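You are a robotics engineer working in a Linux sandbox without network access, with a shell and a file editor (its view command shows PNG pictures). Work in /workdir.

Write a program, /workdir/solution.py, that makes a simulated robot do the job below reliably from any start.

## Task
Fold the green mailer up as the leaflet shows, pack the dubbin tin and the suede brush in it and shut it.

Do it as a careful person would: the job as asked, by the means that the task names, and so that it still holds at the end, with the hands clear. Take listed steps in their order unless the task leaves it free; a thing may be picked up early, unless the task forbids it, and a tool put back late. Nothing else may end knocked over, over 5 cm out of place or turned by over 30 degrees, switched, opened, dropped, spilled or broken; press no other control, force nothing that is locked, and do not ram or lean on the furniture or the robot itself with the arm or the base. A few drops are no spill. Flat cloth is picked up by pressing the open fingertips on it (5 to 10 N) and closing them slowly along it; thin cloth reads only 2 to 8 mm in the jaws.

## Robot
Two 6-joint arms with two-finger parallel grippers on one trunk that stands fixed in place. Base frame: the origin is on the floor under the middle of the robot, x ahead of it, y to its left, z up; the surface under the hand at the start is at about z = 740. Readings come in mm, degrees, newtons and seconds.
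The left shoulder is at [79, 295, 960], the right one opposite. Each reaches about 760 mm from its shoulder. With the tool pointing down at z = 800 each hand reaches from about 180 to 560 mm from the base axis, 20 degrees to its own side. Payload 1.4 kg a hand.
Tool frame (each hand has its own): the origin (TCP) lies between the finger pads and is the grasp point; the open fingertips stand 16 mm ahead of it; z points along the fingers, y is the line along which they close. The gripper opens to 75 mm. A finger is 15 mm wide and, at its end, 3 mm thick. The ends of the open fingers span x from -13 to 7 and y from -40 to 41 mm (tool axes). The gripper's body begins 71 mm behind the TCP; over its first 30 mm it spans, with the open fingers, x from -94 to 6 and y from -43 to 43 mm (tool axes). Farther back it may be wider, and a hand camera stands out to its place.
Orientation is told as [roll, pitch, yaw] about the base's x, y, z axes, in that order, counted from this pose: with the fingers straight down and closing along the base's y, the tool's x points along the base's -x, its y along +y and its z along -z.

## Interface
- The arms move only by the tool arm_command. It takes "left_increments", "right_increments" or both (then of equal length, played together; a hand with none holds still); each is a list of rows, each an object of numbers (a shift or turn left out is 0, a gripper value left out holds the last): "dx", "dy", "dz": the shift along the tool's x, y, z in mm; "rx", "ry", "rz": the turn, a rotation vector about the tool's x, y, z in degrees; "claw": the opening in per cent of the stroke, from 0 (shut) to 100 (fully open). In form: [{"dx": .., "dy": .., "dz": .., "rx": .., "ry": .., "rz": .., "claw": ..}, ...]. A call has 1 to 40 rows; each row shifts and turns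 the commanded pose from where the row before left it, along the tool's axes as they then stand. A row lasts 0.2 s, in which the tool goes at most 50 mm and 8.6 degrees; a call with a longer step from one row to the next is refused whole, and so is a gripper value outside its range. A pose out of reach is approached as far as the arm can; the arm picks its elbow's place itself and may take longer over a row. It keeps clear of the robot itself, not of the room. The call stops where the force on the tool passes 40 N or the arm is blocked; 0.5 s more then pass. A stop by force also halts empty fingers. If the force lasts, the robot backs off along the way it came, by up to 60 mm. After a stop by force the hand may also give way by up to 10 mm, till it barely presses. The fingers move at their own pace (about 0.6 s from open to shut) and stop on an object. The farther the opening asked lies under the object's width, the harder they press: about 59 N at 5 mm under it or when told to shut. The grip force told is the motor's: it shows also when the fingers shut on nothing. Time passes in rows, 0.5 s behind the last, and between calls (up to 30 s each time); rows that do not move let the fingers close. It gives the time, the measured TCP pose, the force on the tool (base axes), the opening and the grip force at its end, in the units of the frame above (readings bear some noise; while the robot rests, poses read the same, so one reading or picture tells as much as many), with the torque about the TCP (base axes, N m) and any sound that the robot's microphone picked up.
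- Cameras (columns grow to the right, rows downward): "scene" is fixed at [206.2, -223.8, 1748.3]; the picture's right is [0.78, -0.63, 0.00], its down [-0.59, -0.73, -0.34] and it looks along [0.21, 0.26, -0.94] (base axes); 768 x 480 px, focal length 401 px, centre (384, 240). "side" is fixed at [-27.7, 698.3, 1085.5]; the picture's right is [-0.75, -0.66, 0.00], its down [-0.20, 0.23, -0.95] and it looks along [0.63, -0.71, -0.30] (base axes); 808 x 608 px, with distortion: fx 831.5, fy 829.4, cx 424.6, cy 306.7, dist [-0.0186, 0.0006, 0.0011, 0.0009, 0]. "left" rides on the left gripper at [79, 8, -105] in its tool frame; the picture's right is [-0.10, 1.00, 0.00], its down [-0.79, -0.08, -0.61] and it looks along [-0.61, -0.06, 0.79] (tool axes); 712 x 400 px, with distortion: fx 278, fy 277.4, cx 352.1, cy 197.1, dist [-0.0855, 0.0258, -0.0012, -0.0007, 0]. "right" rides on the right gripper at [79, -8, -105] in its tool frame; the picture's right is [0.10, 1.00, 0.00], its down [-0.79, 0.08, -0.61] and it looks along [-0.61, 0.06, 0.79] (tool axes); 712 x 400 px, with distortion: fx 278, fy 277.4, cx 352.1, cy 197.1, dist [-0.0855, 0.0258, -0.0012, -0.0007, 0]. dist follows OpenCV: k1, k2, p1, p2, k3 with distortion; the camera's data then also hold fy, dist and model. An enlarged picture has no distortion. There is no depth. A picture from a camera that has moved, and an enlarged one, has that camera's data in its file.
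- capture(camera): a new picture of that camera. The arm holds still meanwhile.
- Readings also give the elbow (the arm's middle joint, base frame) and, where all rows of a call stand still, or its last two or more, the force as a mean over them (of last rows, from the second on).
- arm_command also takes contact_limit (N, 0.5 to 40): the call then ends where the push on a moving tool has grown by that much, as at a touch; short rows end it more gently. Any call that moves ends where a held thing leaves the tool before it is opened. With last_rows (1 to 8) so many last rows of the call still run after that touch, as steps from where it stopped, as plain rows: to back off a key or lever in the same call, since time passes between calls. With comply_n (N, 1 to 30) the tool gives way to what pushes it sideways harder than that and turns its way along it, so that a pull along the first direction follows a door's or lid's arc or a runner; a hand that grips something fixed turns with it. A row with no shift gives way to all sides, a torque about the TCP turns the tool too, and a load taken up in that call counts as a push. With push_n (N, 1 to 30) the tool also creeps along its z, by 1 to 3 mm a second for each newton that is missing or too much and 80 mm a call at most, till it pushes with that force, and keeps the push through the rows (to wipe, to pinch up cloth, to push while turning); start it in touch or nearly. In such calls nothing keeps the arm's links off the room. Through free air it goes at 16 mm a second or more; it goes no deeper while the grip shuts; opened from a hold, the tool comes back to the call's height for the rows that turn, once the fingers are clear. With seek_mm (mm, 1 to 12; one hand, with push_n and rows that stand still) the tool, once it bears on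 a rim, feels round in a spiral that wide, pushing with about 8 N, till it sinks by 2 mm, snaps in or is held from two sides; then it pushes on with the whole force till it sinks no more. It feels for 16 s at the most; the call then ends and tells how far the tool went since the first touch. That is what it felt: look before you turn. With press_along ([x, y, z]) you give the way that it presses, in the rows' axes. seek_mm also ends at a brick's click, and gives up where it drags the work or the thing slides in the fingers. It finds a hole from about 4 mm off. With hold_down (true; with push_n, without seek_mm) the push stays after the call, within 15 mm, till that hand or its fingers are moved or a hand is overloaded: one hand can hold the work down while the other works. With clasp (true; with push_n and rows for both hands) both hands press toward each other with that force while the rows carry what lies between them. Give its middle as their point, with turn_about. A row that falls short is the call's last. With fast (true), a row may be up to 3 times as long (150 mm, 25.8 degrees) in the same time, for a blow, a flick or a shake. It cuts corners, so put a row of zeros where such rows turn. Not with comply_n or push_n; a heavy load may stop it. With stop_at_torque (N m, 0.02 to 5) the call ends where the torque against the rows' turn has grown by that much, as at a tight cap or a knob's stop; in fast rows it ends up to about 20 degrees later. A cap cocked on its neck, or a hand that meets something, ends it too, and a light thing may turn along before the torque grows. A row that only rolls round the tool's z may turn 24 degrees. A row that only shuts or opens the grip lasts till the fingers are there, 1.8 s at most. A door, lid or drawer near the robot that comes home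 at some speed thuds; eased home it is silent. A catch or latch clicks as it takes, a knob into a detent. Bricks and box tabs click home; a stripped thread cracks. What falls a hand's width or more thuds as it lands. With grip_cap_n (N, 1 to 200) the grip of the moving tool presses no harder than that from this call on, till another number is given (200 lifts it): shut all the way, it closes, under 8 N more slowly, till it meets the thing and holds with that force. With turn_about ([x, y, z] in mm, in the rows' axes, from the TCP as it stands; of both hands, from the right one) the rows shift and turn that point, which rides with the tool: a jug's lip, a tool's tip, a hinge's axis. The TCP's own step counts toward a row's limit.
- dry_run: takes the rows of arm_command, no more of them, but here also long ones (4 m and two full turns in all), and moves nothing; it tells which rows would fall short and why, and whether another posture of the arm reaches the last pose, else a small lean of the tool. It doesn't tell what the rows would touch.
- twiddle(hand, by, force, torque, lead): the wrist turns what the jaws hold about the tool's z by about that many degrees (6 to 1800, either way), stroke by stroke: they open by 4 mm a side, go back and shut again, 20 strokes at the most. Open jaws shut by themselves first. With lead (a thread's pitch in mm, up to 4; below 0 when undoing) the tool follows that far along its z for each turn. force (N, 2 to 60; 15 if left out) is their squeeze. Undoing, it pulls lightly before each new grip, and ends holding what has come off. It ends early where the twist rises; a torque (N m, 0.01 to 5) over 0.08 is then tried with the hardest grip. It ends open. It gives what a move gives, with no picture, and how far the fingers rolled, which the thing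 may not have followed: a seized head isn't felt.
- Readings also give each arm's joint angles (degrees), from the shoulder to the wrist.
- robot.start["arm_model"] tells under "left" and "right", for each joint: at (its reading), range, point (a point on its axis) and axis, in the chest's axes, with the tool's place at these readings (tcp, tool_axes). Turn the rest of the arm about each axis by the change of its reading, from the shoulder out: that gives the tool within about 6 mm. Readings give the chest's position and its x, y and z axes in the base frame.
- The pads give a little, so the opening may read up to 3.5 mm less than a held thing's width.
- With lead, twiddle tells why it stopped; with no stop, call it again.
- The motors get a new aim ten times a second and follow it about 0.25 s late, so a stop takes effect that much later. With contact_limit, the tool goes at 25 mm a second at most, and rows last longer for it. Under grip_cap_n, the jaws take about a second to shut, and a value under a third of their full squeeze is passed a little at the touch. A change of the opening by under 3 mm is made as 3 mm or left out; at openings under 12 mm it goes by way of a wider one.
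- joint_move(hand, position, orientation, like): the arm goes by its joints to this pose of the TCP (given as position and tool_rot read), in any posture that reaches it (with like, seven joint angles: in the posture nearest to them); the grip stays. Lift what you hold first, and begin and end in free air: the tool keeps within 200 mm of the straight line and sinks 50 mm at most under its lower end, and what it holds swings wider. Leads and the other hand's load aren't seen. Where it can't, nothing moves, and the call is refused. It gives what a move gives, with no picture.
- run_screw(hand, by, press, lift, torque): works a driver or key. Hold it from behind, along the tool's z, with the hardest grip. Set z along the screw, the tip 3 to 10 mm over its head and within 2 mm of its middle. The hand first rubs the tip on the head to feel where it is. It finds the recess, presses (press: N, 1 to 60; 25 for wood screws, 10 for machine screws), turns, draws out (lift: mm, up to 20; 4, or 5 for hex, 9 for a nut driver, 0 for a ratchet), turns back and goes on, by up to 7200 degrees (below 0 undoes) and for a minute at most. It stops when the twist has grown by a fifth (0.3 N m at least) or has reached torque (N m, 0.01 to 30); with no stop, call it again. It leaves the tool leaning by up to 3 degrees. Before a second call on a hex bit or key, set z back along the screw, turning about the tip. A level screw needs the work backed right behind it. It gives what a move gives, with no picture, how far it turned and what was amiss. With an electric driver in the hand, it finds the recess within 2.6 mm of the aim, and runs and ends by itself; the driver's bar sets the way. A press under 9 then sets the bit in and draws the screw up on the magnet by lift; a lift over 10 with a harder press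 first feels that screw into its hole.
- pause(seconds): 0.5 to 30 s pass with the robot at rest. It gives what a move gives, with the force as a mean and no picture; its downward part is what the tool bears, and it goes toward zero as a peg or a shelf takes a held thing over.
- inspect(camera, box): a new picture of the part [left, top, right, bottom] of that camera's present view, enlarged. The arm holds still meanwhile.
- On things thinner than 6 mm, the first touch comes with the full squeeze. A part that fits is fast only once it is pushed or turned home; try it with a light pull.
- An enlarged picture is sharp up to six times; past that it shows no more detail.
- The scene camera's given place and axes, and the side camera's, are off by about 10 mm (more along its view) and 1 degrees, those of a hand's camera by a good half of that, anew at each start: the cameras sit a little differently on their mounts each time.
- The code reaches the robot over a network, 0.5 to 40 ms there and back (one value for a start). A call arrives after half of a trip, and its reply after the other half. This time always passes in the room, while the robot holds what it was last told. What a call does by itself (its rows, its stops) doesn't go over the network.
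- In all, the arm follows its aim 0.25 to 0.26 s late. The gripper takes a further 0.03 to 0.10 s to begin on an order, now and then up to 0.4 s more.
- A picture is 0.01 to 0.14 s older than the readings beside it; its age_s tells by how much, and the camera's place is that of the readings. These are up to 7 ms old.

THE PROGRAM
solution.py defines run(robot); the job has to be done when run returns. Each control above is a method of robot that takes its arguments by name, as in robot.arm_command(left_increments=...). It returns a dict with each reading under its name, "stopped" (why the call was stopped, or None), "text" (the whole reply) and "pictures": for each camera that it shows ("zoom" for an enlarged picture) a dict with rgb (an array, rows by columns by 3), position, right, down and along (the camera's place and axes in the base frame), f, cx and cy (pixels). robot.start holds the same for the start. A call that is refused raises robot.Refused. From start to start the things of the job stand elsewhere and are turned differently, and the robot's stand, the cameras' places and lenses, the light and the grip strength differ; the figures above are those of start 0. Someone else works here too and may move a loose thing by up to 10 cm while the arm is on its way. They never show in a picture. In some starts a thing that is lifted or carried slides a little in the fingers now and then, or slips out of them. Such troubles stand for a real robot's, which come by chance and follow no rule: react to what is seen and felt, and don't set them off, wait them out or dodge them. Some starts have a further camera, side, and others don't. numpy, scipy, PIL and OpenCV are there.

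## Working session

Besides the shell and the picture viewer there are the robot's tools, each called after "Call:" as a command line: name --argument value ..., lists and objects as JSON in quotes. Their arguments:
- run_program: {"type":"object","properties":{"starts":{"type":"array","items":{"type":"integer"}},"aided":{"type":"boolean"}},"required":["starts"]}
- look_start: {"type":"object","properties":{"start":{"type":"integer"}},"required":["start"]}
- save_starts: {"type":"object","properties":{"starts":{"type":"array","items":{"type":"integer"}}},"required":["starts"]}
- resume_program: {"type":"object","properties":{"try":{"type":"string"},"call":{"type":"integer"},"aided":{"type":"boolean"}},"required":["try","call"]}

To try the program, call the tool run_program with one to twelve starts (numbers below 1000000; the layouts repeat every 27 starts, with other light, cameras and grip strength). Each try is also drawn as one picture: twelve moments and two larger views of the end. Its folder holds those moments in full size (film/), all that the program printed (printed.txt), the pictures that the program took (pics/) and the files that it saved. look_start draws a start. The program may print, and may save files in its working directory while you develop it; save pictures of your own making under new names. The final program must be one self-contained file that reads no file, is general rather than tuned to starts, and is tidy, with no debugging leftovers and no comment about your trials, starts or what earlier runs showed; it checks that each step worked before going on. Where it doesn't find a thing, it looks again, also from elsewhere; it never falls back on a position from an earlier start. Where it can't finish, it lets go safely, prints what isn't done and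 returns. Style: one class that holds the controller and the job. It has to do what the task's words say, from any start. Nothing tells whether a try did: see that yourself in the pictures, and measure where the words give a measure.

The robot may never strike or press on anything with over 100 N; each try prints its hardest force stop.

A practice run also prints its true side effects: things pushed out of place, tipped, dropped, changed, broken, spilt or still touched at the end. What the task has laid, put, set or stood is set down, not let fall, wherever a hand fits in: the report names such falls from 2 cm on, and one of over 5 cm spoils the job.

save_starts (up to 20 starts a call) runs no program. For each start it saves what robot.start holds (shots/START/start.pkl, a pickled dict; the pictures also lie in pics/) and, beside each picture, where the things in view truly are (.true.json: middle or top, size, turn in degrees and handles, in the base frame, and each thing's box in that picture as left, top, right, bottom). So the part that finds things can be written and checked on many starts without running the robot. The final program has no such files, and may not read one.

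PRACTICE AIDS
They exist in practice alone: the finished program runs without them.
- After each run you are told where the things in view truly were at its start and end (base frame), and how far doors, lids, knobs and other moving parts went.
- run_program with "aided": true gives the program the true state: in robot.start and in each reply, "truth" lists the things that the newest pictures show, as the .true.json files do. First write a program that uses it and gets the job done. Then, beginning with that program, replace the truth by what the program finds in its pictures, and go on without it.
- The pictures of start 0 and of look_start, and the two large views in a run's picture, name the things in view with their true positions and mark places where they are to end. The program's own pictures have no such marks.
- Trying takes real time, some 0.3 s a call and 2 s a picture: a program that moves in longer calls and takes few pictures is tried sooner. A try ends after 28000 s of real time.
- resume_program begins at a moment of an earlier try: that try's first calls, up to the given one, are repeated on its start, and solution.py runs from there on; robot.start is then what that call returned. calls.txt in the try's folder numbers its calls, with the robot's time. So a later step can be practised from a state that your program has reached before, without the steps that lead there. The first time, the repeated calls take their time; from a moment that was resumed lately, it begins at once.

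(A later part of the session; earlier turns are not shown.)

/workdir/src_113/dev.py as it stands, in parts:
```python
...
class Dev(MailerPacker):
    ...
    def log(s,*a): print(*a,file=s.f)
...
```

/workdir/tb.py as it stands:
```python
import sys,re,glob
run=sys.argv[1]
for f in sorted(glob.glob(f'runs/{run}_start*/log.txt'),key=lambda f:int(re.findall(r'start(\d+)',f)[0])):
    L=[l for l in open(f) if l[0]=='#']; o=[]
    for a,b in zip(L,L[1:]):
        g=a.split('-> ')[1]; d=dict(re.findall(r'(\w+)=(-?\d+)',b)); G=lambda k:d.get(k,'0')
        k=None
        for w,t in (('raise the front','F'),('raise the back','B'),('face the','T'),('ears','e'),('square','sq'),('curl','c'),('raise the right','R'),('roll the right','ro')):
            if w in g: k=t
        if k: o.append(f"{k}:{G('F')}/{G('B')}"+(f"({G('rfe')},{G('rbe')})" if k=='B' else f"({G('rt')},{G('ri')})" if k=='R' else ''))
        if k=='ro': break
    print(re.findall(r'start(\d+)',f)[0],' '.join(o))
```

```bash
cd /workdir; python3 tb.py 113; for s in 141 144 150; do echo == $s; grep '^#\|^!!' runs/113_start$s/log.txt | tail -7 | sed 's/lfe=90 lbe=90 lo=90.*ri=[0-9]*//' | cut -c1-170; done; grep -c '^#' runs/113_start*/log.txt | tr '\n' ' ' | sed 's#runs/113_start##g; s#/log.txt##g'
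```

```text
140 F:87/32 B:70/91(-11,-32) T:71/92 e:76/80 e:77/81 c:77/81 sq:87/92 R:87/87(55,9) ro:88/88
141 F:87/34 B:70/90(-12,-31) T:71/92 e:76/78 e:78/85 c:78/85 sq:87/91 R:87/86(44,22) ro:88/88
142 F:88/31 B:70/91(-13,-32) T:72/93 e:78/79 e:77/82 c:77/82 sq:88/92 R:88/89(52,14) ro:88/88
143 F:87/23 B:70/90(-13,-27) T:71/91 e:77/78 e:78/75 c:78/75 c:78/76 sq:88/91 R:88/88(57,8) ro:88/88
144 F:87/31 B:70/92(-13,-35) T:71/93 e:78/82 e:76/82 e:76/82 e:76/82 e:76/82 e:76/82 e:76/82 e:76/82
145 F:86/29 B:69/90(-10,-30) T:70/92 e:77/80 e:77/82 c:77/82 sq:86/91 R:86/88(56,11) ro:88/88
146 F:87/33 B:70/90(-13,-28) T:71/91 e:78/78 e:76/78 c:76/78 sq:88/90 R:88/90(47,14) ro:88/89
147 F:86/35 B:69/91(-10,-30) T:70/92 e:74/78 e:76/84 c:76/84 sq:86/91 c:86/90 R:86/84(51,14) ro:88/88
148 F:86/30 B:69/89(-9,-27) T:69/92 e:77/77 e:77/79 c:77/79 sq:86/90 R:86/87(56,12) ro:88/88
149 F:87/28 B:70/88(-12,-23) T:70/90 e:77/79 e:77/77 c:77/77 sq:87/89 R:87/86(50,14) ro:88/88
150 F:86/31 B:69/91(-11,-32) T:70/93 e:70/92 e:70/92 e:76/81 e:86/81 e:70/81 e:70/81 e:70/81 e:70/81 e:70/81 e:70/81
151 F:88/35 B:70/92(-14,-35) T:72/93 e:76/83 e:79/81 c:79/81 sq:88/92 R:88/87(44,14) R:88/86(50,14) ro:88/88
== 141
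#21 t1057.3 [F=89 B=89 lid=-15 tk=-2 lfe=89 lbe=89 lo=90 lt=82 li=97 rfe=90 rbe=90 ro=90 rt=80 ri=99 M=453,-19,-89] -> pack the brush
#22 t1100.8 [F=89 B=89 lid=-15 tk=-2 lfe=89 lbe=89 lo=90 lt=82 li=97 rfe=90 rbe=90 ro=90 rt=80 ri=99 M=453,-19,-89] -> pack the brush
#23 t1145.1 [F=89 B=89 lid=-15 tk=-2 lfe=89 lbe=89 lo=90 lt=82 li=97 rfe=90 rbe=90 ro=90 rt=80 ri=99 M=459,-19,-88] brush(27 5 15 0) -> pack the tin
#24 t1187.2 [F=89 B=89 lid=-15 tk=-2 lfe=89 lbe=89 lo=90 lt=82 li=97 rfe=90 rbe=90 ro=90 rt=80 ri=99 M=459,-19,-88] tin(-27 16 13 ) brush(28 5 15 0) -> fold the right win
#25 t1257.0 [F=90 B=91  rw=102 M=466,-16,-87] tin(-26 13 13 ) brush(28 -1 15 -1) -> fold the left wing
#26 t1322.6 [F=90 B=91  rw=102 M=472,-17,-88] tin(-27 10 13 ) brush(28 -3 15 -1) -> turn the box sideways
!! Not done: could not turn the box sideways (the mailer cannot be made out); the steps after that are left undone.
== 144
#15 t686.3 [F=76 B=82 lid=-14 tk=-2 lfe=89 lbe=-35 rfe=94 rbe=79 M=458,-20,-86] -> fold the left ears in
#16 t744.4 [F=76 B=82 lid=-14 tk=-2 lfe=89 lbe=-35 rfe=94 rbe=79 M=457,-20,-86] -> fold the left ears in
#17 t801.9 [F=76 B=82 lid=-14 tk=-2 lfe=89 lbe=-35 rfe=94 rbe=79 M=456,-21,-86] -> fold the left ears in
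#18 t861.2 [F=76 B=82 lid=-14 tk=-2 lfe=89 lbe=-35 rfe=94 rbe=79 M=456,-21,-86] -> fold the left ears in
#19 t919.1 [F=76 B=82 lid=-14 tk=-2 lfe=89 lbe=-35 rfe=94 rbe=79 M=455,-22,-86] -> fold the left ears in
#20 t976.5 [F=76 B=82 lid=-14 tk=-2 lfe=89 lbe=-35 rfe=94 rbe=79 M=454,-22,-86] -> fold the left ears in
!! Not done: could not fold the left ears in (7 tries were not enough); the steps after that are left undone.
== 150
#14 t695.5 [F=70 B=81 lid=-11 lfe=99 lbe=-32 rfe=94 rbe=81 M=473,-27,-88] -> fold the left ears in
#15 t757.1 [F=70 B=81 lid=-11 lfe=99 lbe=-32 rfe=94 rbe=81 M=472,-27,-89] -> fold the left ears in
#16 t821.4 [F=70 B=81 lid=-11 lfe=99 lbe=-32 rfe=94 rbe=81 M=471,-28,-89] -> fold the left ears in
#17 t880.8 [F=70 B=81 lid=-11 lfe=99 lbe=-32 rfe=94 rbe=81 M=471,-28,-89] -> fold the left ears in
#18 t940.4 [F=70 B=81 lid=-11 lfe=99 lbe=-32 rfe=94 rbe=81 M=470,-28,-89] -> fold the left ears in
#19 t1000.8 [F=70 B=81 lid=-11 lfe=99 lbe=-32 rfe=94 rbe=81 M=470,-28,-89] -> fold the left ears in
!! Not done: could not fold the left ears in (7 tries were not enough); the steps after that are left undone.
140:35 141:27 142:33 143:29 144:21 145:29 146:29 147:29 148:26 149:34 150:20 151:32 
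```

```bash
cd /workdir && python3 - <<'EOF'
import glob,re
for f in sorted(glob.glob('runs/113_start*/log.txt')):
    out=[]; cur=None; w=[]
    for l in open(f):
        if l.startswith('  wait 16'): w.append(l.split('|')[1].strip()[:40])
        if l[0]=='#':
            if cur is not None: out.append(cur)
            cur=None
            if 'roll the' in l: cur=('R' if 'right wall in' in l else 'L')+re.findall(r'B=(\d+)',l)[0]+':'; n=0
        elif cur is not None:
            if 'seat_tabs' in l and 'jaws' not in l: n+=1
            if 'click' in l: cur+=f"{n}{'j' if 'jaws' in l else ''}x{l.count('click')} "
    print(f[14:17],' | '.join(out),w, [l.strip()[3:60] for l in open(f) if l.startswith('!!')][:3])
EOF
```

```text
140 R87:4x2  | L88:2x2  ['B=154 lid=-38 lbe=-58 rbe=-58'] ['push the brush back: the right hand does not hold what it', 'push the brush back: the brush cannot be made out', 'push the brush back: the brush cannot be made out']
141 R86:4x2  | L88:2x2  ['B=154 lid=-42 lbe=-58 rbe=-58 M=423,-13,'] ['set the brush aside: the brush is not where it was', 'set the brush aside: the right hand fell short', 'Not done: could not turn the box sideways (the mailer can']
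142 R89:6x2  | L88:1jx2  ['B=155 lid=-41 lbe=-60 rbe=-60'] ['push the brush back: the brush cannot be made out', 'push the brush back: the brush cannot be made out', 'push the brush back: the brush cannot be made out']
143 R88:4x2  | L88:8x2  ['B=153 lid=-38 lbe=-52 rbe=-52'] ['The mailer is folded, packed and shut.']
144  ['B=156 lid=-42 lbe=-63 rbe=-63'] ['Not done: could not fold the left ears in (7 tries were n']
145 R88:6x2  | L88:4x2  ['B=154 lid=-38 lbe=-56 rbe=-56'] ['The mailer is folded, packed and shut.']
146 R90:4x2  | L89:6x2  ['B=153 lid=-40 lbe=-54 rbe=-54'] ['turn the blank by up to 90 degrees: the left hand fell sh', 'The mailer is folded, packed and shut.']
147 R84:4x2  | L88:6x2  ['B=154 lid=-37 lbe=-56 rbe=-56'] ['The mailer is folded, packed and shut.']
148 R87:4x2  | L88:2x2  ['B=152 lid=-36 lbe=-51 rbe=-51'] ['The mailer is folded, packed and shut.']
149 R86:6x2  | L88:2x2  ['B=151 lid=-36 lbe=-46 rbe=-46'] ['push the brush back: the brush cannot be made out', 'push the brush back: the brush cannot be made out', 'push the brush back: the brush cannot be made out']
150  ['B=155 lid=-38 lbe=-59 rbe=-59'] ['turn the blank by up to 90 degrees: the right hand fell s', 'fold the right ears in: the mailer is not as it was', 'fold the right ears in: the mailer is not as it was']
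151 R86:2x2  | L88:2x2  ['B=156 lid=-44 lfe=-14 lbe=-64 rfe=-14 rb'] ['pack the tin: the tin is not where it was', 'The mailer is folded, packed and shut.']
```

```bash
cd /workdir && ls && wc -l src/*.py && cat src/g_fold.py
```

```text
__pycache__
bc.py
bm.py
build.py
cm.py
col.npy
col.py
dbg.py
dry.py
e.py
e1.py
e1.txt
e2.py
e2.txt
e3.py
e4.py
e5.py
e6.py
eartest.py
ed.py
ed1.py
ed10.py
ed11.py
ed12.py
ed13.py
ed14.py
ed2.py
ed3.py
ed4.py
ed5.py
ed6.py
ed7.py
ed8.py
ed9.py
exp.py
final_099.py
final_mod.py
geo0.py
geo1.py
gl.py
gl2.py
he.npy
he.py
he2.py
last.sh
lay.py
lg.sh
lib0.py
lib1.py
lidtest.py
m1.py
m2.py
mk.py
model.py
oracle.py
oracle088_0.pkl
oracle088_1.pkl
oreg.pkl
oreg.py
oreg2.py
oreg3.py
ostat.py
pics
rect.py
refit.py
rep.py
replay.py
replay0.25,0.7.pkl
replay2.py
roll.py
runs
rw.py
sceneval.pkl
sceneval.py
shots
show.sh
solution.py
src
src_074
src_080
src_086
src_088
src_089
src_091
src_092
src_098
src_099
src_113
st.py
st2.py
start0
t.png
t1.py
t10.py
t11.py
t2.py
t3.py
t4.py
t5.py
t6.py
t7.py
t8.py
t9.py
tb.py
tile.py
tk.py
tk2.py
tk3.py
v
   171 src/a_head.py
   291 src/b_arms.py
    74 src/c_model.py
   317 src/d_vision.py
    88 src/dev.py
   207 src/e_survey.py
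   283 src/f_place.py
   398 src/g_fold.py
   127 src/h_job.py
  1956 total

    # ------------------------------------------------------------ the front and back walls

    def lift_tuck(self, side):
        """Hold the front wall down and raise the tuck flap's edge by friction, till the lid's crease takes a set."""
        self.use_frame(self.state, side)
        self.fly(-side, [(0, -110, 160), (0, -72, 70)], lean(-90, 12, 0), 0)
        self.glance(-side)
        rotation = lean(90, 8, 0)
        self.use_finger(side, rotation, 75, (0, 1, 0))
        self.fly(side, [(0, 256, 160), (0, 256, 60)], rotation, 75)
        self.glance(side)
        z = self.touch(side, 0, 257)
        self.pin(-side, 0, -72, 24)
        self.disturb("lid")
        self.move(side, [(0, 256, z - 1), (0, 218, z - 1.5)], [rotation, lean(90, 12, 0)], step=5)
        bends = ((4, 4, 1), (8, 9, 2), (12, 15, 4), (14, 21, 5), (14, 27, 5), (14, 32, 5))
        self.move(side, [tuck_edge(0, *bend) + (0, -30, z + 1.5) for bend in bends], step=14)
        self.wait(5)
        self.move(side, [tuck_edge(0, 8, 32, 3) + (0, -5, 0), tuck_edge(0, 3, 28, 2) + (0, 25, 0), (0, 300, 80)])
        self.expect({"lid": 20})
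        self.lift(-side, UP * 70)

    def break_creases(self, side):
        """Take the tuck flap and bend the blank at the front wall's crease, then at the back wall's."""
        def bend(front, back, lid, tuck):
            rotation = turn([front + back + lid + tuck - 90, 0, 0]) @ turn([0, skew, 0]) @ lean(0, 0, 0)
            return tuck_edge(front, back, lid, tuck, 24) + (20, 0, 0), rotation

        def follow(*bends):
            self.move(side, *zip(*(bend(*angles) for angles in bends)), step=15)
            self.check_grip(side, 1, 7)

        self.use_frame(self.state, side)
        front, back, lid = map(self.angle, ("front", "back", "lid"))
        skew = np.clip((self.in_room((20 * side, 290, 0))[0] - 270) / 4, 0, 25)
        y, tilt = (-72, 12) if front < 6 else (0, 28)
        self.fly(-side, [(0, -110, 160), (0, y, 70)], lean(-90, tilt, 0), 0)
        self.glance(-side)
        self.pin(-side, 0, y, 24)
        spot, rotation = bend(0, back, lid, 0)[0] + UP * 5, bend(0, back, lid, max(0, 30 - lid - back))[1]
        self.point[side] = -TIP
        self.fly(side, [spot + (0, 70, 130), spot - rotation[:, 2] * 70], rotation, 50)
        self.glance(side)
        self.disturb("front", "back", "lid")
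        self.move(side, spot, rotation, step=15)
        self.grip(side, 20, 1, 7)
        if front < 6:
            follow(*((angle, 5, 30, -0.3 * angle) for angle in (15, 30, 45, 55)))
            self.wait(3)
            self.expect({"front": 20})
            follow((35, 0, 30, -7), (22, 0, 30, -4))
            self.lift(-side, (0, -15, 60))
            follow((10, 0, 30, -2), (-2, 0, 30, 0))
            self.fly(-side, (0, 0, 60), lean(-90, 28, 0))
            self.pin(-side, 0, 0, 22)
        follow(*((0, angle, 32 - 0.1 * angle, -0.3 * angle) for angle in (15, 30, 50, 65, 78)))
        self.wait(4)
        follow((0, 45, 20, 0))
        self.jaws(side, 50)
        self.shift(side, -60 * self.attitude(side)[:, 2])
        self.expect({"back": 30, "lid": 28})
        self.lift(-side, (0, -30, 80))

    def sweep_wall(self, side, out, x, start, floor):
        """Get under the front (out -1) or the back wall, and roll it well past upright."""
        def path(*arc):
            return ([hinge + radius * upright(angle) * (1, out, 1) for angle, radius, _ in arc],
                    [lean(90 * out, tilt, 0) for *_, tilt in arc])

        hinge = np.array([x, 53.5 * out, floor + CARD / 2])
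        self.move(side, *path(*start), step=10)
        rising = [(angle, 37 + 2 * out, 56 - angle / 6) for angle in (30, 42, 55, 70, 85)]
        self.steer(side, *path(*rising, (100, 35 + out, 40), (115, 36 + out, 37), (128, 38, 31), (140, 39, 26)),
                   tolerance=5, tries=3, give=30)
        self.move(side, (self.tip(side) * 2 + self.aim(side)) / 3, step=5, rest=4, push_n=12)

    def set_wall(self, side, out, force, seconds):
        """Keep the overfolded wall pressed down until its crease has taken a set, and let it rise."""
        self.shift(side, UP * 0, rest=7, push_n=force)
        self.wait(seconds)
        self.move(side, self.aim(side) + np.array([(0, 20, 20), (0, 70, 28), (0, 110, 50)]) * (1, out, 1))
        self.command[side] = self.reading(side)

    def raise_front(self, side):
        """The hand on the lid's side holds the base while the other folds the front wall."""
        self.use_frame(self.state, side)
        self.fly(-side, [(25, -130, 160), (25, -120, 70)], lean(-90, 50, 0), 0)
        self.glance(-side)
        floor = self.touch(-side, 25, -117)
        self.fly(side, [(0, 90, 230), (0, 20, 120), (0, 20, 80)], lean(90, 25, 0), 0)
        self.glance(side)
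        self.pin(side, 0, 20, 16)
        self.disturb("front", "front ear", side=1)
        self.disturb("back", "lid", "front ear", side=-1)
        self.sweep_wall(-side, -1, 25, ((0, 55, 50), (0, 42, 50), (15, 39, 50)), floor)
        self.set_wall(-side, -1, 13, 8)
        self.expect({"front": 85})
        self.lift(side, (0, 10, 120))

    def raise_back(self, side):
        """The hand on the front wall's side holds the base while the other gets under the lid and folds the back."""
        self.use_frame(self.state, side)
        self.fly(-side, [(0, -60, 170), (0, -18, 80)], lean(-90, 20, 0), 0)
        self.glance(-side)
        self.pin(-side, 0, -8, 10)
        self.move(-side, self.aim(-side), lean(-90, 33, 0))
        self.hold_down(-side, 16)
        self.fly(side, [(0, 250, 190), (0, 230, 110), (0, 180, 45)], lean(90, 55, 0), 0)
        self.disturb("front", "back", "lid", "back ear", side=1)
        self.disturb("back ear", side=-1)
        self.sweep_wall(side, 1, 0, ((12, 70, 55), (18, 42, 55)), 0)
        self.set_wall(side, 1, 24, 16)
        self.move(side, (0, 200, 70), lean(90, 45, 0))
        self.expect({"front": 75, "back": 86, "lid": 0})
        self.lift(-side, (0, -25, 70))

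    # ------------------------------------------------------------ the ears and the side walls

    def hold_base(self, side, force=20):
        """With the other hand, hold the base down in the half that is away from this hand's work."""
        self.use_frame(self.state, -side)
        self.fly(-side, [(160, -40, 190), (60, -10, 110)], lean(-24, 30, 0), 0)
        self.glance(-side)
        self.move(-side, (42, -5, 60))
        self.pin(-side, 36, -4, force)
        self.use_frame(self.state, side)

    def free_base(self, side):
        self.lift(-side, (-10, 0, 100))
        self.move(-side, (-190, -40, 160))

    def fold_ears(self, side):
        """Sweep those of this side's ears that stand out round into the box, past square."""
        self.hold_base(side)
        self.disturb("front ear", "back ear", "front", "back", "lid", side=side)
        self.fly(side, [(190, -60, 170), (170, -50, 90)], lean(-15, 40, -105), 0)
        self.glance(side)
        if self.angle("front ear", side) < 78:
            self.fly(side, [(150, -92, 60), (118, -92, 17)], lean(-15, 58, -105))
            self.move(side, [(116, -48, 16), (104, -30, 17), (84, -27, 20), (54, -36, 21)], step=10)
            self.wait(6)
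            self.move(side, [(90, -25, 19), (135, -15, 25)], step=20)
            self.expect({"front ear": 90}, side)
        if self.angle("back ear", side) < 78:
            self.fly(side, [(165, 0, 25), (170, 100, 20), (116, 96, 17)], lean(-32, 58, -122))
            self.move(side, [(114, 52, 16), (104, 32, 17), (84, 28, 20), (55, 35, 21)], step=10)
            self.wait(6)
            self.move(side, [(90, 25, 19), (135, 10, 30)], step=20)
            self.expect({"back ear": 90}, side)
        self.move(side, (180, 0, 70))
        self.check_ears(side)
        self.free_base(side)

    def check_ears(self, side):
        """An ear that is folded in shows its cut edge to the hand's camera; the scene camera may not see it at all."""
        self.fly(side, (170, -55, 95), lean(-15, 40, -105))
        view = self.examine(side, self.unsure)
        for name in ("front ear", "back ear"):
            shown, expected = self.agreement(view, self.state, 2, [crease(name, side)])
            if shown < expected / 5:
                self.expect({name: 0}, side)

    def curl_flap(self, side):
        """Raise the side flap's edge by friction, and bend it till it stays off the bench."""
        def path(*points):
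            return [(x, -14, floor + z) for x, z in points]

        self.hold_base(side)
        rotation = wall_hand(8)
        self.use_finger(side, rotation, 75, (1, 0, 0))
        self.fly(side, [(205, -14, 170), (205, -14, 50)], rotation, 75)
        self.glance(side)
        floor = self.touch(side, 199, -14)
        self.disturb("outer", "top", "inner", side=side)
        self.move(side, path((198, -1), (175, -1)), [rotation, wall_hand(12)], step=5)
        self.move(side, path((174, 12), (169, 25), (160, 36), (146, 44)), step=6)
        self.wait(5)
        self.move(side, path((180, 45), (205, 50), (215, 90)))
        self.expect({"outer": 1, "top": 12, "inner": 12}, side)
        self.free_base(side)

    def raise_side(self, side):
        """Get under the flap, stand the outer wall up, and fold the flap over by pushing just above the wall."""
        def on_flap(angle):
            return (88.2, -10, 50.6) + (20 * heading(angle) + 4 * heading(angle - 90))[[0, 2, 1]]

        self.hold_base(side)
        self.fly(side, [(215, -10, 150), (210, -10, 60)], wall_hand(50), 0)
        self.glance(side)
        floor = self.touch(side, 204, -10)
        self.disturb("outer", "top", "inner", "front ear", "back ear", "front", "back", side=side)
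        arc = ((178, 0, 50), (173, 6, 50), (163, 14, 50), (150, 24, 50), (135, 36, 50), (118, 49, 45), (102, 60, 38),
               (90, 68, 30))
        self.move(side, [(x, -10, floor + z) for x, z, _ in arc], [wall_hand(tilt) for *_, tilt in arc], step=8)
        self.steer(side, [on_flap(angle) for angle in (110, 130, 150, 170, 190, 205)], wall_hand(28), beside=-side)
        self.wait(6)
        self.move(side, [(66, -10, 62), (90, -10, 85), (130, -10, 100)], step=8)
        self.move(side, (190, -20, 140))
        self.expect({"outer": 50, "top": 68, "inner": 14}, side)
        self.free_base(side)

    def square_walls(self, side):
        """Push the front and back walls upright, so that their ears clear the side walls' tops."""
        self.hold_base(side)
        self.disturb("front", "back", "lid")
        self.fly(side, [(190, -60, 170), (170, -70, 110)], lean(-15, 40, -105), 0)
        self.glance(side)
        if self.angle("back") < 85:
            self.fly(side, [(200, 0, 110), (190, 95, 60), (130, 95, 30), (71, 85, 28)], lean(0, 63, -90))
            self.move(side, (71, 53, 28), step=6, rest=5)
            self.move(side, (71, 76, 28), step=1)
            self.move(side, [(130, 95, 30), (190, 95, 60), (200, 0, 110), (150, -95, 90)], step=38)
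        if self.angle("front") < 85:
            self.fly(side, [(80, -90, 50), (55, -85, 30)], lean(-60, 45, -120))
            self.move(side, (55, -52, 30), step=6, rest=5)
            self.move(side, (55, -76, 30), step=2)
            self.move(side, [(80, -90, 100), (180, -20, 130)])
        self.free_base(side)

    def roll_wall(self, side):
        """Stand the outer wall up and bring the inner one down in the open fingers, then seat its tabs."""
        def press(*poses):
            for x, z, outward, opening in poses:
                self.use_finger(side, wall_hand(outward), opening, (1, 0, 0))
                self.move(side, (x, -7, z), wall_hand(outward), opening, step=8)

        self.hold_base(side, 14)
        self.clicks[side] = 0
        self.fly(side, [(190, -20, 170), (150, -15, 120)], wall_hand(10), 48)
        self.glance(side)
        self.disturb("outer", "top", "inner", "front", "back", "lid", side=side)
        if self.wall_down(side):
            self.fly(side, (85, -7, 85), wall_hand(0), 34)
        else:
            self.use_finger(side, wall_hand(38), 48, (1, 0, 0))
            z = 38 if self.flap(side) < 100 and self.angle("outer", side) > 45 else 28
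            self.fly(side, [(195, -7, 90), (195, -7, 60), (185, -7, z)], wall_hand(38))
            press((118, z, 38, 48), (87, 38, 38, 48))
            press((94, 31, 22, 44), (96, 26, 9, 40), (96, 16, 2, 36))
        press((95, 9, 0, 34))
        self.point[side], self.holding[side] = np.zeros(3), 26
        for _ in range(3):
            if not self.move(side, (85, -7, 12), opening=0, rest=6, grip_cap_n=45, contact_limit=40):
                break
            self.hold_down(-side, 14)
        self.seat_tabs(side)
        self.move(side, [(85, -7, 90), (190, -20, 140)])
        self.expect(dict(zip(("outer", "top", "inner"), (90, 80, 99) if self.clicks[side] else (52, 50, 64))), side)
        self.free_base(side)

    def seat_tabs(self, side):
        """Stroke the inner wall down until its tabs click into their slots, in jaws too wide to clamp the ears."""
        x = self.tip(side)[0]
        for opening in (9.5, 9.5, 9, 9.8, 9.3):
            if self.clicks[side] > 1:
                break
            self.jaws(side, 16)
            self.move(side, (x, -7, 36), step=5)
            self.jaws(side, opening)
            if self.clicks[side] < 2:
                self.move(side, (x, -7, 6), step=2, contact_limit=30)
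        self.jaws(side, 22)
        self.move(side, (x, -7, 70), step=10)

    def flap(self, side):
        """How far the inner wall is folded against the outer one."""
        return self.angle("top", side) + self.angle("inner", side)

    def wall_down(self, side):
        return self.angle("outer", side) > 78 and self.flap(side) > 160

    def check_wall(self, side):
        """A side wall is done once it is seen to stand and both its tabs have clicked, or it stays down for good."""
        clicked = self.clicks[side] > 1 and self.angle("outer", side) > 72
        if clicked or self.wall_down(side) and self.tries[self.goal] > 2:
            self.lock({"front ear": 90, "back ear": 90, "outer": 90, "top": 80, "inner": 99}, side)
            if crease("outer", -side) in self.locked:
                self.lock({"front": 89.5, "back": 90.3})

    # ------------------------------------------------------------ the lid

    def fold_wing(self, side):
        """While the other hand holds the lid, sweep a wing round and pinch it flat onto the lid."""
        def beside_lid(x, y):
            return np.array([x, lid + y, 112])

        self.use_frame(self.state, side)
        self.fly(side, [(200, -40, 190), (190, -30, 130)], lean(-20, 30, -20), 44)
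        self.glance(side)
        self.grip_lid(-side)
        self.bear_down(-side, 5)
        lid, rotation = 53.5 + 0.71 * (self.tip(-side)[1] - 53.5), lean(-5, 68, -5)
        self.disturb("wing", side=side)
        self.use_finger(side, rotation, 44, (0, 1, 0))
        self.fly(side, [beside_lid(190, 18) + UP * 18, beside_lid(140, 18)], rotation)
        x = 104 + (0, 5, -4)[(self.tries[self.goal] - 1) % 3]
        self.steer(side, beside_lid(x, 16), tries=3)
        self.steer(side, [beside_lid(x - 1, -10), beside_lid(x - 10, -22), beside_lid(78, -27)], beside=-side)
        if np.linalg.norm(self.aim(side) - self.tip(side)) > 24:
            self.move(side, [self.tip(side), beside_lid(140, 10), (200, 0, 130)])
            raise RuntimeError("the wing does not give")
        self.wait(2)
        self.move(side, beside_lid(125, -20))
        self.point[side] = np.zeros(3)
        self.move(side, beside_lid(125, 2))
        self.steer(side, [beside_lid(116, 2), beside_lid(66, 2)], beside=-side)
        self.shift(side, (-8, 0, 0), opening=26, step=3)
        self.grip(side, 12)
        self.wait(6)
        self.jaws(side, 40)
        self.move(side, [beside_lid(130, 0), (200, 0, 130)], step=20)
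        self.drop_lid(-side)
        self.expect({"wing": 100}, side)

    def back_box(self):
        """Set the left hand's fingertips behind the box, which would slide away from the right hand."""
        self.use_frame(self.state)
        self.fly(-1, [(-40, 190, 170), (-20, 150, 90)], lean(95, 45, 185), 0)
        self.glance(-1)
        self.fly(-1, [(0, 120, 55), (0, 85, 36)], lean(95, 60, 185))
        self.move(-1, (0, 56, 36), step=8)

    def bend_tuck(self):
        """Take the tuck flap and turn it forward about its crease."""
        self.back_box()
        ajar, tuck = self.ajar(), self.angle("tuck")
        tilt = max(10, 90 - ajar + tuck)
        self.fly(1, [(0, -140, 230), on_tuck(ajar, tuck, 62)], tuck_hand(tilt), 50)
        self.glance(1)
        self.disturb("lid", "tuck")
        self.move(1, on_tuck(ajar, tuck, 13), tuck_hand(tilt), step=10)
        self.steer(1, on_tuck(ajar, tuck, 13), tolerance=2, tries=3)
        self.grip(1, 40, 1.5, 8)
        for bend in (30, 55, 80, 94):
            if bend > tuck:
                lid = ajar + (92 - ajar) * bend / 94
                self.move(1, on_tuck(lid, bend, 13), tuck_hand(90 - lid + bend), step=10)
        self.wait(6)
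        self.move(1, on_tuck(88, 62, 13), tuck_hand(64))
        self.jaws(1, 30)
        self.shift(1, -55 * self.attitude(1)[:, 2])
        self.expect({"tuck": 54})
        self.unsure.remove("tuck")
        self.shift(-1, (0, 100, 40))

    def close_lid(self):
        """Cradle the tuck flap in the open fingers, and lead it down inside the front wall."""
        def rotation(ajar, tuck):
            return tuck_hand(np.clip(tuck - ajar + 25, 14, 48))

        def lead(along, *path):
            self.steer(1, [on_tuck(*bends, along, 2) for bends in path], [rotation(*bends) for bends in path], -1)

        def change_finger(toward, opening):
            self.use_finger(1, tuck_hand(30), self.opening(1), (0, toward, 0))
            spot = self.aim(1)
            self.use_finger(1, tuck_hand(30), opening, (0, toward, 0))
            self.move(1, spot, opening=opening)

        self.back_box()
        ajar, tuck = self.ajar(), np.clip(self.angle("tuck"), 42, 65)
        self.use_finger(1, tuck_hand(30), 42, (0, -1, 0))
        self.fly(1, [(0, -140, 230), on_tuck(ajar, tuck, 60, 40)], rotation(ajar, tuck), 42)
        self.glance(1)
        self.fly(1, on_tuck(ajar, tuck, 23, 25), rotation(ajar, tuck))
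        self.steer(1, on_tuck(ajar, tuck, 23, 12), tolerance=2, tries=3)
        self.expect({"lid": 88, "tuck": 90})
        lead(23, *((lid, max(bend, tuck + 3)) for lid, bend in ((82, 0), (70, 0), (57, 0), (50, 72)) if lid < ajar),
             (45, 88))
        lead(27, (41, 104))
        change_finger(-1, 32)
        lead(27, (36, 117), (28, 123), (20, 120), (15, 114))
        self.steer(1, [(0, -46, 51), (0, -51, 53), (0, -57, 56)], [tuck_hand(tilt) for tilt in (36, 25, 14)], -1)
        change_finger(1, 56)
        self.move(1, (0, -26, 46), step=4, contact_limit=8)
        self.wait(4)
        self.move(1, self.tip(1) + (0, -10, 70), step=10)
        self.shift(-1, (0, 100, 40))

    def press_lid(self):
        """Press the lid home near its front edge, and feel how far down it has gone."""
        self.use_frame(self.state)
        self.fly(1, [(0, -90, 170), (0, -70, 130)], tuck_hand(12), 0)
        self.glance(1)
        self.fly(1, (0, -36, 112))
        self.gap = np.inf
        for limit in (8, 12, 16, 20, 24):
            if not self.move(1, (0, -36, 34), step=5, contact_limit=limit) or self.tip(1)[2] < 39:
                raise RuntimeError("the fingertip does not meet the lid")
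            self.shift(1, -UP * 3, step=2)
            self.wait(6)
            self.gap = max(0, self.tip(1)[2] - on_tuck(0)[2] - CARD / 2)
            if self.gap < 5:
                break
            self.move(1, self.tip(1) + UP * 8)
        self.move(1, (0, -38, 130), step=10)
        self.expect({"lid": 180 - self.angle("back") - np.degrees(self.gap / 90), "tuck": 90})
```

```bash
cd /workdir && cat src/h_job.py src/e_survey.py
```

```text
    # ------------------------------------------------------------ the job

    def place_blank(self):
        """The next move that brings the flat blank to where its lid points at one hand, if any is needed."""
        angle = wrap(self.berth[2] - self.state[2])
        if abs(angle) > 14:
            astray = self.hub - self.in_room(BLANK_CENTRE)[:2]
            if np.linalg.norm(astray) < 140 and (push := self.plan_push(self.state[POSE], angle)[1]):
                return f"turn the blank by up to {abs(angle) // 30 * 30 + 30:.0f} degrees", self.turn_blank, *push
            poses = [self.state[POSE] + (*(astray + shift), 0) for shift in product(range(-75, 76, 25), repeat=2)]
            worth = np.reshape([self.plan_push(pose, angle)[0] for pose in poses], (7, 7)).clip(-20)
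            best = cv2.blur(worth, (3, 3)).ravel() + worth.ravel()
            if worth.flat[best.argmax()] == -20:
                raise LookupError("there is no room to turn the blank")
            return "slide the blank to where it can be turned", self.drag_blank, poses[best.argmax()]
        if not self.at(self.berth, 30, 14):
            return "slide the blank between the hands", self.drag_blank, self.berth
        return None

    def next_wall_step(self):
        """The next step toward standing front and back walls, if any is needed."""
        front, back, lid = map(self.angle, ("front", "back", "lid"))
        if front < 8 and back < 12 and lid < 10:
            return self.place_blank() or ("lift the tuck flap", self.lift_tuck, self.lead)
        if not self.at(self.berth, 70, 180):
            return "slide the blank back between the hands", self.drag_blank, self.berth
        if front < 6 or back < 12:
            return "break the walls' creases", self.break_creases, self.lead
        fronts, backs = self.tries["raise the front wall"], self.tries["raise the back wall"]
        if back < 55 and front < (81 if fronts < 2 and not backs else 65):
            return "raise the front wall", self.raise_front, self.lead
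        if back < (81 if backs < 3 else 65):
            return "raise the back wall", self.raise_back, self.lead
        return None

    def next_side_step(self):
        """The next step toward finished side walls, if any is needed."""
        for side, word in HANDS.items():
            if self.angle("outer", side) < 20 and min(self.angle(f"{end} ear", side) for end in ("front", "back")) < 70:
                return f"fold the {word} ears in", self.fold_ears, side
        for side, word in HANDS.items():
            outer, flap = self.angle("outer", side), self.flap(side)
            square, stand = f"square the walls for the {word} side", f"raise the {word} wall"
            roll = f"roll the {word} wall in"
            if crease("outer", side) in self.locked:
                continue
            if 2 * outer + flap < 13:
                return f"curl the {word} flap", self.curl_flap, side
            if min(self.angle("front"), self.angle("back")) < (83 if self.tries[square] < self.tries[roll] + 2 else 0):
                return square, self.square_walls, side
            if outer < 25 or flap < 55 and self.tries[stand] < 2 + self.tries[roll]:
                return stand, self.raise_side, side
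            return roll, self.roll_wall, side
        return None

    def next_lid_step(self):
        """The next step toward a shut lid, if any is needed."""
        if self.ajar() < 35:
            return ("press the lid home", self.press_lid) if self.gap > 5 or self.ajar() > 14 else None
        for side, word in HANDS.items():
            if self.angle("wing", side) < 88 and not self.tries["turn the box sideways"]:
                if not self.at((*self.desk, -90), 32, 10):
                    return "turn the box to face the robot", self.swing_box, (*self.desk, -90)
                return f"fold the {word} wing", self.fold_wing, side
        if not self.at((self.desk[0] - 10, 0, 0), *((90, 35) if self.tries["bend the tuck flap"] else (40, 12))):
            return "turn the box sideways", self.swing_box, (self.desk[0] - 10, 0, 0)
        if not self.brush_seated and self.tries["push the brush back"] < 3:
            return "push the brush back", self.seat_brush
        if self.angle("tuck") < 36:
            return "bend the tuck flap", self.bend_tuck
        return "close the lid", self.close_lid

    def next_step(self):
        """What is to be done next: its description, its method and the method's arguments."""
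        if not self.things:
            return self.next_lid_step()
        for name in self.things:
            if not self.wall_down(-1) and self.parking(name)[1] > 18 and self.tries[f"set the {name} aside"] < 3:
                return f"set the {name} aside", self.park, name
        if not self.tries["turn the box to face the robot"] and (step := self.next_wall_step()):
            return step
        if not self.at((*self.desk, -90), 32, 10):
            return "turn the box to face the robot", self.swing_box, (*self.desk, -90)
        name = "brush" if "brush" in self.things else "tin"
        return self.next_side_step() or (f"pack the {name}", self.pack, name)

    def attempt(self, step, *arguments):
        """Run a step, and look at what came of it."""
        try:
            step(*arguments)
        except (RuntimeError, self.robot.Refused) as trouble:
            print(f"{self.goal}: {trouble}")
            self.command = {side: self.reading(side) for side in HANDS}
        if step in (self.close_lid, self.press_lid):
            self.review_lid()
        else:
            self.survey()
        if step == self.pack:
            self.check_packed(*arguments)
        elif step == self.roll_wall:
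            self.check_wall(*arguments)
        elif step == self.park:
            self.spot(*arguments)
        elif self.tries[self.goal] > 1:
            for name in self.things:
                self.spot(name)

    def run(self):
        try:
            self.get_bearings()
            while step := self.next_step():
                self.goal = step[0]
                self.tries[self.goal] += 1
                if self.tries[self.goal] > TRIES:
                    raise LookupError(f"{TRIES} tries were not enough")
                self.attempt(*step[1:])
            print("The mailer is folded, packed and shut.")
        except (LookupError, RuntimeError, self.robot.Refused) as trouble:
            print(f"Not done: could not {self.goal} ({trouble}); the steps after that are left undone.")
            for side in list(self.busy):
                with suppress(RuntimeError, self.robot.Refused):
                    self.retire(side)


def run(robot):
    MailerPacker(robot).run()

    # ------------------------------------------------------------ keeping track

    def angle(self, name, side=None):
        return self.state[CREASES[crease(name, side)]]

    def ajar(self):
        """How far the lid stands open."""
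        return 180 - self.angle("back") - self.angle("lid")

    def disturb(self, *names, side=None):
        """Note that these creases are about to be bent."""
        self.unsure |= {crease(name, side) for name in names} - self.locked
        self.bent |= self.unsure

    def expect(self, angles, side=None):
        """Note where these creases should have come to rest, for the next survey to start from."""
        for name, angle in angles.items():
            self.state[CREASES[crease(name, side)]] = angle

    def lock(self, angles, side=None):
        """Note that the tabs now hold these creases at these angles."""
        self.expect(angles, side)
        self.locked |= {crease(name, side) for name in angles}
        self.bent, self.last_bent = self.bent - self.locked, self.last_bent - self.locked
        slots = [CREASES[name] for name in self.locked]
        self.spread[slots] = self.spread[:, slots] = 0
        self.doubt(slots, 0.3)

    def in_room(self, points, pose=None):
        pose = self.state if pose is None else pose
        return np.asarray(points, float) @ spin(pose[2]).T + (*pose[:2], BENCH)

    def in_mailer(self, pose):
        return spin(-self.state[2]) @ (pose - self.state[POSE])

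    def clear_hands(self):
        for side in sorted(self.busy, key=lambda side: -self.reading(side)[0][2]):
            self.retire(side)

    def survey(self):
        """Find the mailer's place and folds in the scene camera."""
        self.clear_hands()
        self.last_bent = set(self.unsure or self.last_bent)
        self.doubt(POSE, (10, 10, 5))
        self.doubt([CREASES[name] for name in self.bent], 2)
        for margin, search in ((60, (30, 20)), (130, (130, 60)), (300, (300, 180))):
            view = self.enlarge(self.in_room(self.place_samples(self.state)[0]), margin)
            for thorough in (False, True):
                self.doubt([CREASES[name] for name in self.unsure], 10)
                fit = self.fit_mailer(view, self.unsure, search, thorough) or 0
                self.unsure = self.misfits(view) if fit > GOOD_FIT else set(self.bent)
                if not self.unsure:
                    break
            if fit > GOOD_FIT:
                self.unsure = set()
                return
            self.doubt(POSE, (margin, margin, 30))
        raise LookupError("the mailer cannot be made out")

    def glance(self, side):
        """Set this hand against the mailer from where it now is, and check that the mailer is as it was."""
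        view, state, spread = self.capture(side), self.state.copy(), self.spread
        bent = self.unsure | self.last_bent
        for play, unsure, enough in ((1, (), GOOD_FIT), (1, bent, GOOD_FIT + 0.03), (3, bent, 0.8), (1, (), 0.45)):
            self.spread = spread.copy()
            self.doubt(POSE, (1.5, 1.5, 0.7))
            self.doubt([CREASES[name] for name in unsure], 8)
            self.doubt_hand(side, *view["carrier"], 0.25 * play, 0.7 * play)
            fit = self.fit_mailer(view, unsure, thorough=True, enough=enough)
            if fit is None or fit > enough:
                break
        self.use_frame(self.state, self.mirror)
        refolded = any(abs(self.angle(name) - state[CREASES[name]]) > 20 for name in unsure)
        if (refolded or fit is not None and fit <= enough) and self.tries[self.goal] < 3:
            raise RuntimeError("the mailer is not as it was")
        return view

    def examine(self, side, names):
        """See from where this hand now is how these creases stand."""
        view = self.capture(side)
        self.doubt(POSE, (2, 2, 1))
        self.doubt([CREASES[name] for name in names], 10)
        self.doubt_hand(side, *view["carrier"], 0.25, 0.7)
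        self.fit_mailer(view, names, thorough=True, enough=0.45)
        return view

    def review_lid(self):
        """Find the box again, and see from close by how far its lid stands open; from above, that hardly shows."""
        self.clear_hands()
        self.doubt(POSE, (10, 10, 5))
        self.fit_mailer(self.enlarge(self.in_room(self.place_samples(self.state)[0]), 130), (), (110, 24), enough=0.4)
        self.use_frame(self.state)
        self.fly(1, [(0, -120, 180), (0, -90, 135)], tuck_hand(20), 0)
        self.last_bent = {"lid", "tuck"}
        self.examine(1, self.last_bent)
        self.clear_hands()

    def spot(self, name):
        """Find the tin or the brush: where it last was, else anywhere, else from other places of the arms."""
        if name in self.things:
            last = self.things[name]
            view = self.enlarge(np.array([(*last[:2], BENCH)]), 150)
            contrast, pose = self.find_thing(view, name, last, 90)
            if contrast > SIGHTED:
                self.things[name] = pose
                return
        for place in (None, (240, 480), (420, 170), (430, 430)):
            views = [self.scene] if place is None and name not in self.things else []
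            if place:
                for side in HANDS:
                    self.place_arm(side, np.array([place[0], -side * place[1], 215.0]))
                    self.busy.add(side)
                    views.append(self.capture(side))
            contrast, pose = max((self.find_thing(view, name, (500, 0), 400) for view in (*views, self.capture())),
                                 key=lambda match: match[0])
            if contrast > SIGHTED:
                self.things[name] = pose
                return
        raise LookupError(f"the {name} cannot be found")

    def check_packed(self, name):
        """Look where a thing has come to lie; in the box, it is done with."""
        self.spot(name)
        if (abs(self.in_mailer(self.things[name])[:2]) < (82, 52)).all():
            del self.things[name]

    def get_bearings(self):
        """Find the blank, tie all three cameras to it, and map the bench."""
        for side in CAMERAS:
            self.balance(side)
        self.scene = self.prepare(self.robot.start["pictures"]["scene"])
        views = [self.scene]
        for side in HANDS:
            self.jaws(side, 75)
            self.place_arm(side, np.array([310.0, -400.0 * side, 215.0]))
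        views.append(self.capture())
        if not any((self.fit_mailer(view, search=(300, 180)) or 0) > GOOD_FIT for view in views[::-1]):
            raise LookupError("the mailer cannot be found")
        self.survey()
        for side in HANDS:
            for back in (50, 110, 0):
                centre = self.in_room(BLANK_CENTRE)
                place = (np.clip(centre[0] - back, 290, 430), -side * np.clip(70 - side * centre[1], 10, 250), 150)
                self.use_frame((0, 0, 0))
                self.fly(side, place, lean(0, 0, 180))
                view = self.capture(side)
                if self.calibrate_mount(side, view) and (self.fit_mailer(view) or 0) > GOOD_FIT:
                    break
                self.survey()
            self.retire(side)
            views += [view, self.capture(side)]
        self.survey()
        for name in THINGS:
            self.spot(name)
        self.map_bench(views)

    def map_bench(self, views):
        """The bench's edges, the room on it, and the places where the mailer is worked on."""
        for view in views:
            self.note_bench(view)
        bare = cv2.morphologyEx(self.bare.astype(np.uint8), cv2.MORPH_OPEN, np.ones((5, 5), np.uint8))
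        xs, ys = self.cells[..., 0], self.cells[..., 1]
        movable = np.zeros_like(bare)
        solids = [self.in_room(np.c_[outline, outline[:, 0] * 0]) for *_, outline in PANELS.values()]
        solids += [self.in_room(np.c_[THINGS[name][0], THINGS[name][0][:, 0] * 0], pose)
                   for name, pose in self.things.items()]
        for solid in solids:
            cv2.fillConvexPoly(movable, np.round((solid[:, :2] - ROOM[0]) / CELL).astype(np.int32)[:, ::-1], 1)
        top, step = (bare | movable).astype(float), np.repeat([1, -1], 8)
        self.edge = xs[np.convolve(top[:90, abs(ys[0]) < 280].mean(1), step, "same").argmax(), 0]
        near = (xs[:, 0] > self.edge) & (xs[:, 0] < self.edge + 260)
        self.end = ys[0, np.where(ys[0] > 200, np.convolve(top[near].mean(0), step, "same"), 0).argmin()]
        free = bare | cv2.dilate(movable, np.ones((11, 11), np.uint8)) | (xs < self.edge + 16) | (ys > self.end - 16)
        free = cv2.morphologyEx(free, cv2.MORPH_CLOSE, np.ones((9, 9), np.uint8))
        self.room = cv2.distanceTransform(free, cv2.DIST_L2, 5) * CELL
        blocked = free == 0
        back = xs[blocked & (abs(ys) < 150) & (xs > self.edge + 150)].min(initial=900)
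        x = min(max(420, self.edge + 100), max(back - BLANK_RADIUS - 20, self.edge + 100))
        right = ys[blocked & (abs(xs - x) < 110) & (ys < -100)].max(initial=-600)
        self.hub = np.array([x, np.clip((self.end + right) / 2, -50, 50)])
        self.desk = np.array([445.0, self.hub[1]])
        x = max(x, np.clip(back - 200, 350, 410))
        places = {1: (x, max(0, right + 405), 180), -1: (x, min(0, self.end - 280), 0)}
        self.lead = min(HANDS, key=lambda side: abs(wrap(places[side][2] - self.state[2]))
                        + 20 * side + 999 * (abs(places[side][1]) > 115))
        self.berth = np.array(places[self.lead])

    def clearance(self, points):
        """How far these points lie from what must stay where it is."""
        return self.pick(self.room, ((points[..., :2] - ROOM[0]) / CELL)[..., ::-1].reshape(-1, 1, 2)).reshape(
            points.shape[:-1])

    def from_brink(self, points):
        return np.minimum(points[..., 0] - self.edge, self.end - points[..., 1])

    def twist(self, side, points, rotations):
        """How far the hand's camera is turned from facing the shoulder."""
        home, camera = self.shoulder(side)[:2] - points[..., :2], rotations[..., 0]
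        return abs(wrap(bearing(home) - bearing(camera)))

    def can_work(self, side, points, rotations, stretch=0):
        """Whether the hand can be at these points of the bench without meeting the shoulder or the trunk."""
        tips = np.concatenate([points[..., :2], points[..., :1] * 0 + BENCH + 10], -1)
        clear = (tips + rotations @ (100, 0, -150))[..., 0] > self.chest[0] + 170
        clear &= (self.posture(side, tips, rotations)[0] > REACH[0] + 23) & (self.twist(side, tips, rotations) < 95)
        return clear & (self.overreach(side, tips, rotations) < stretch)
```

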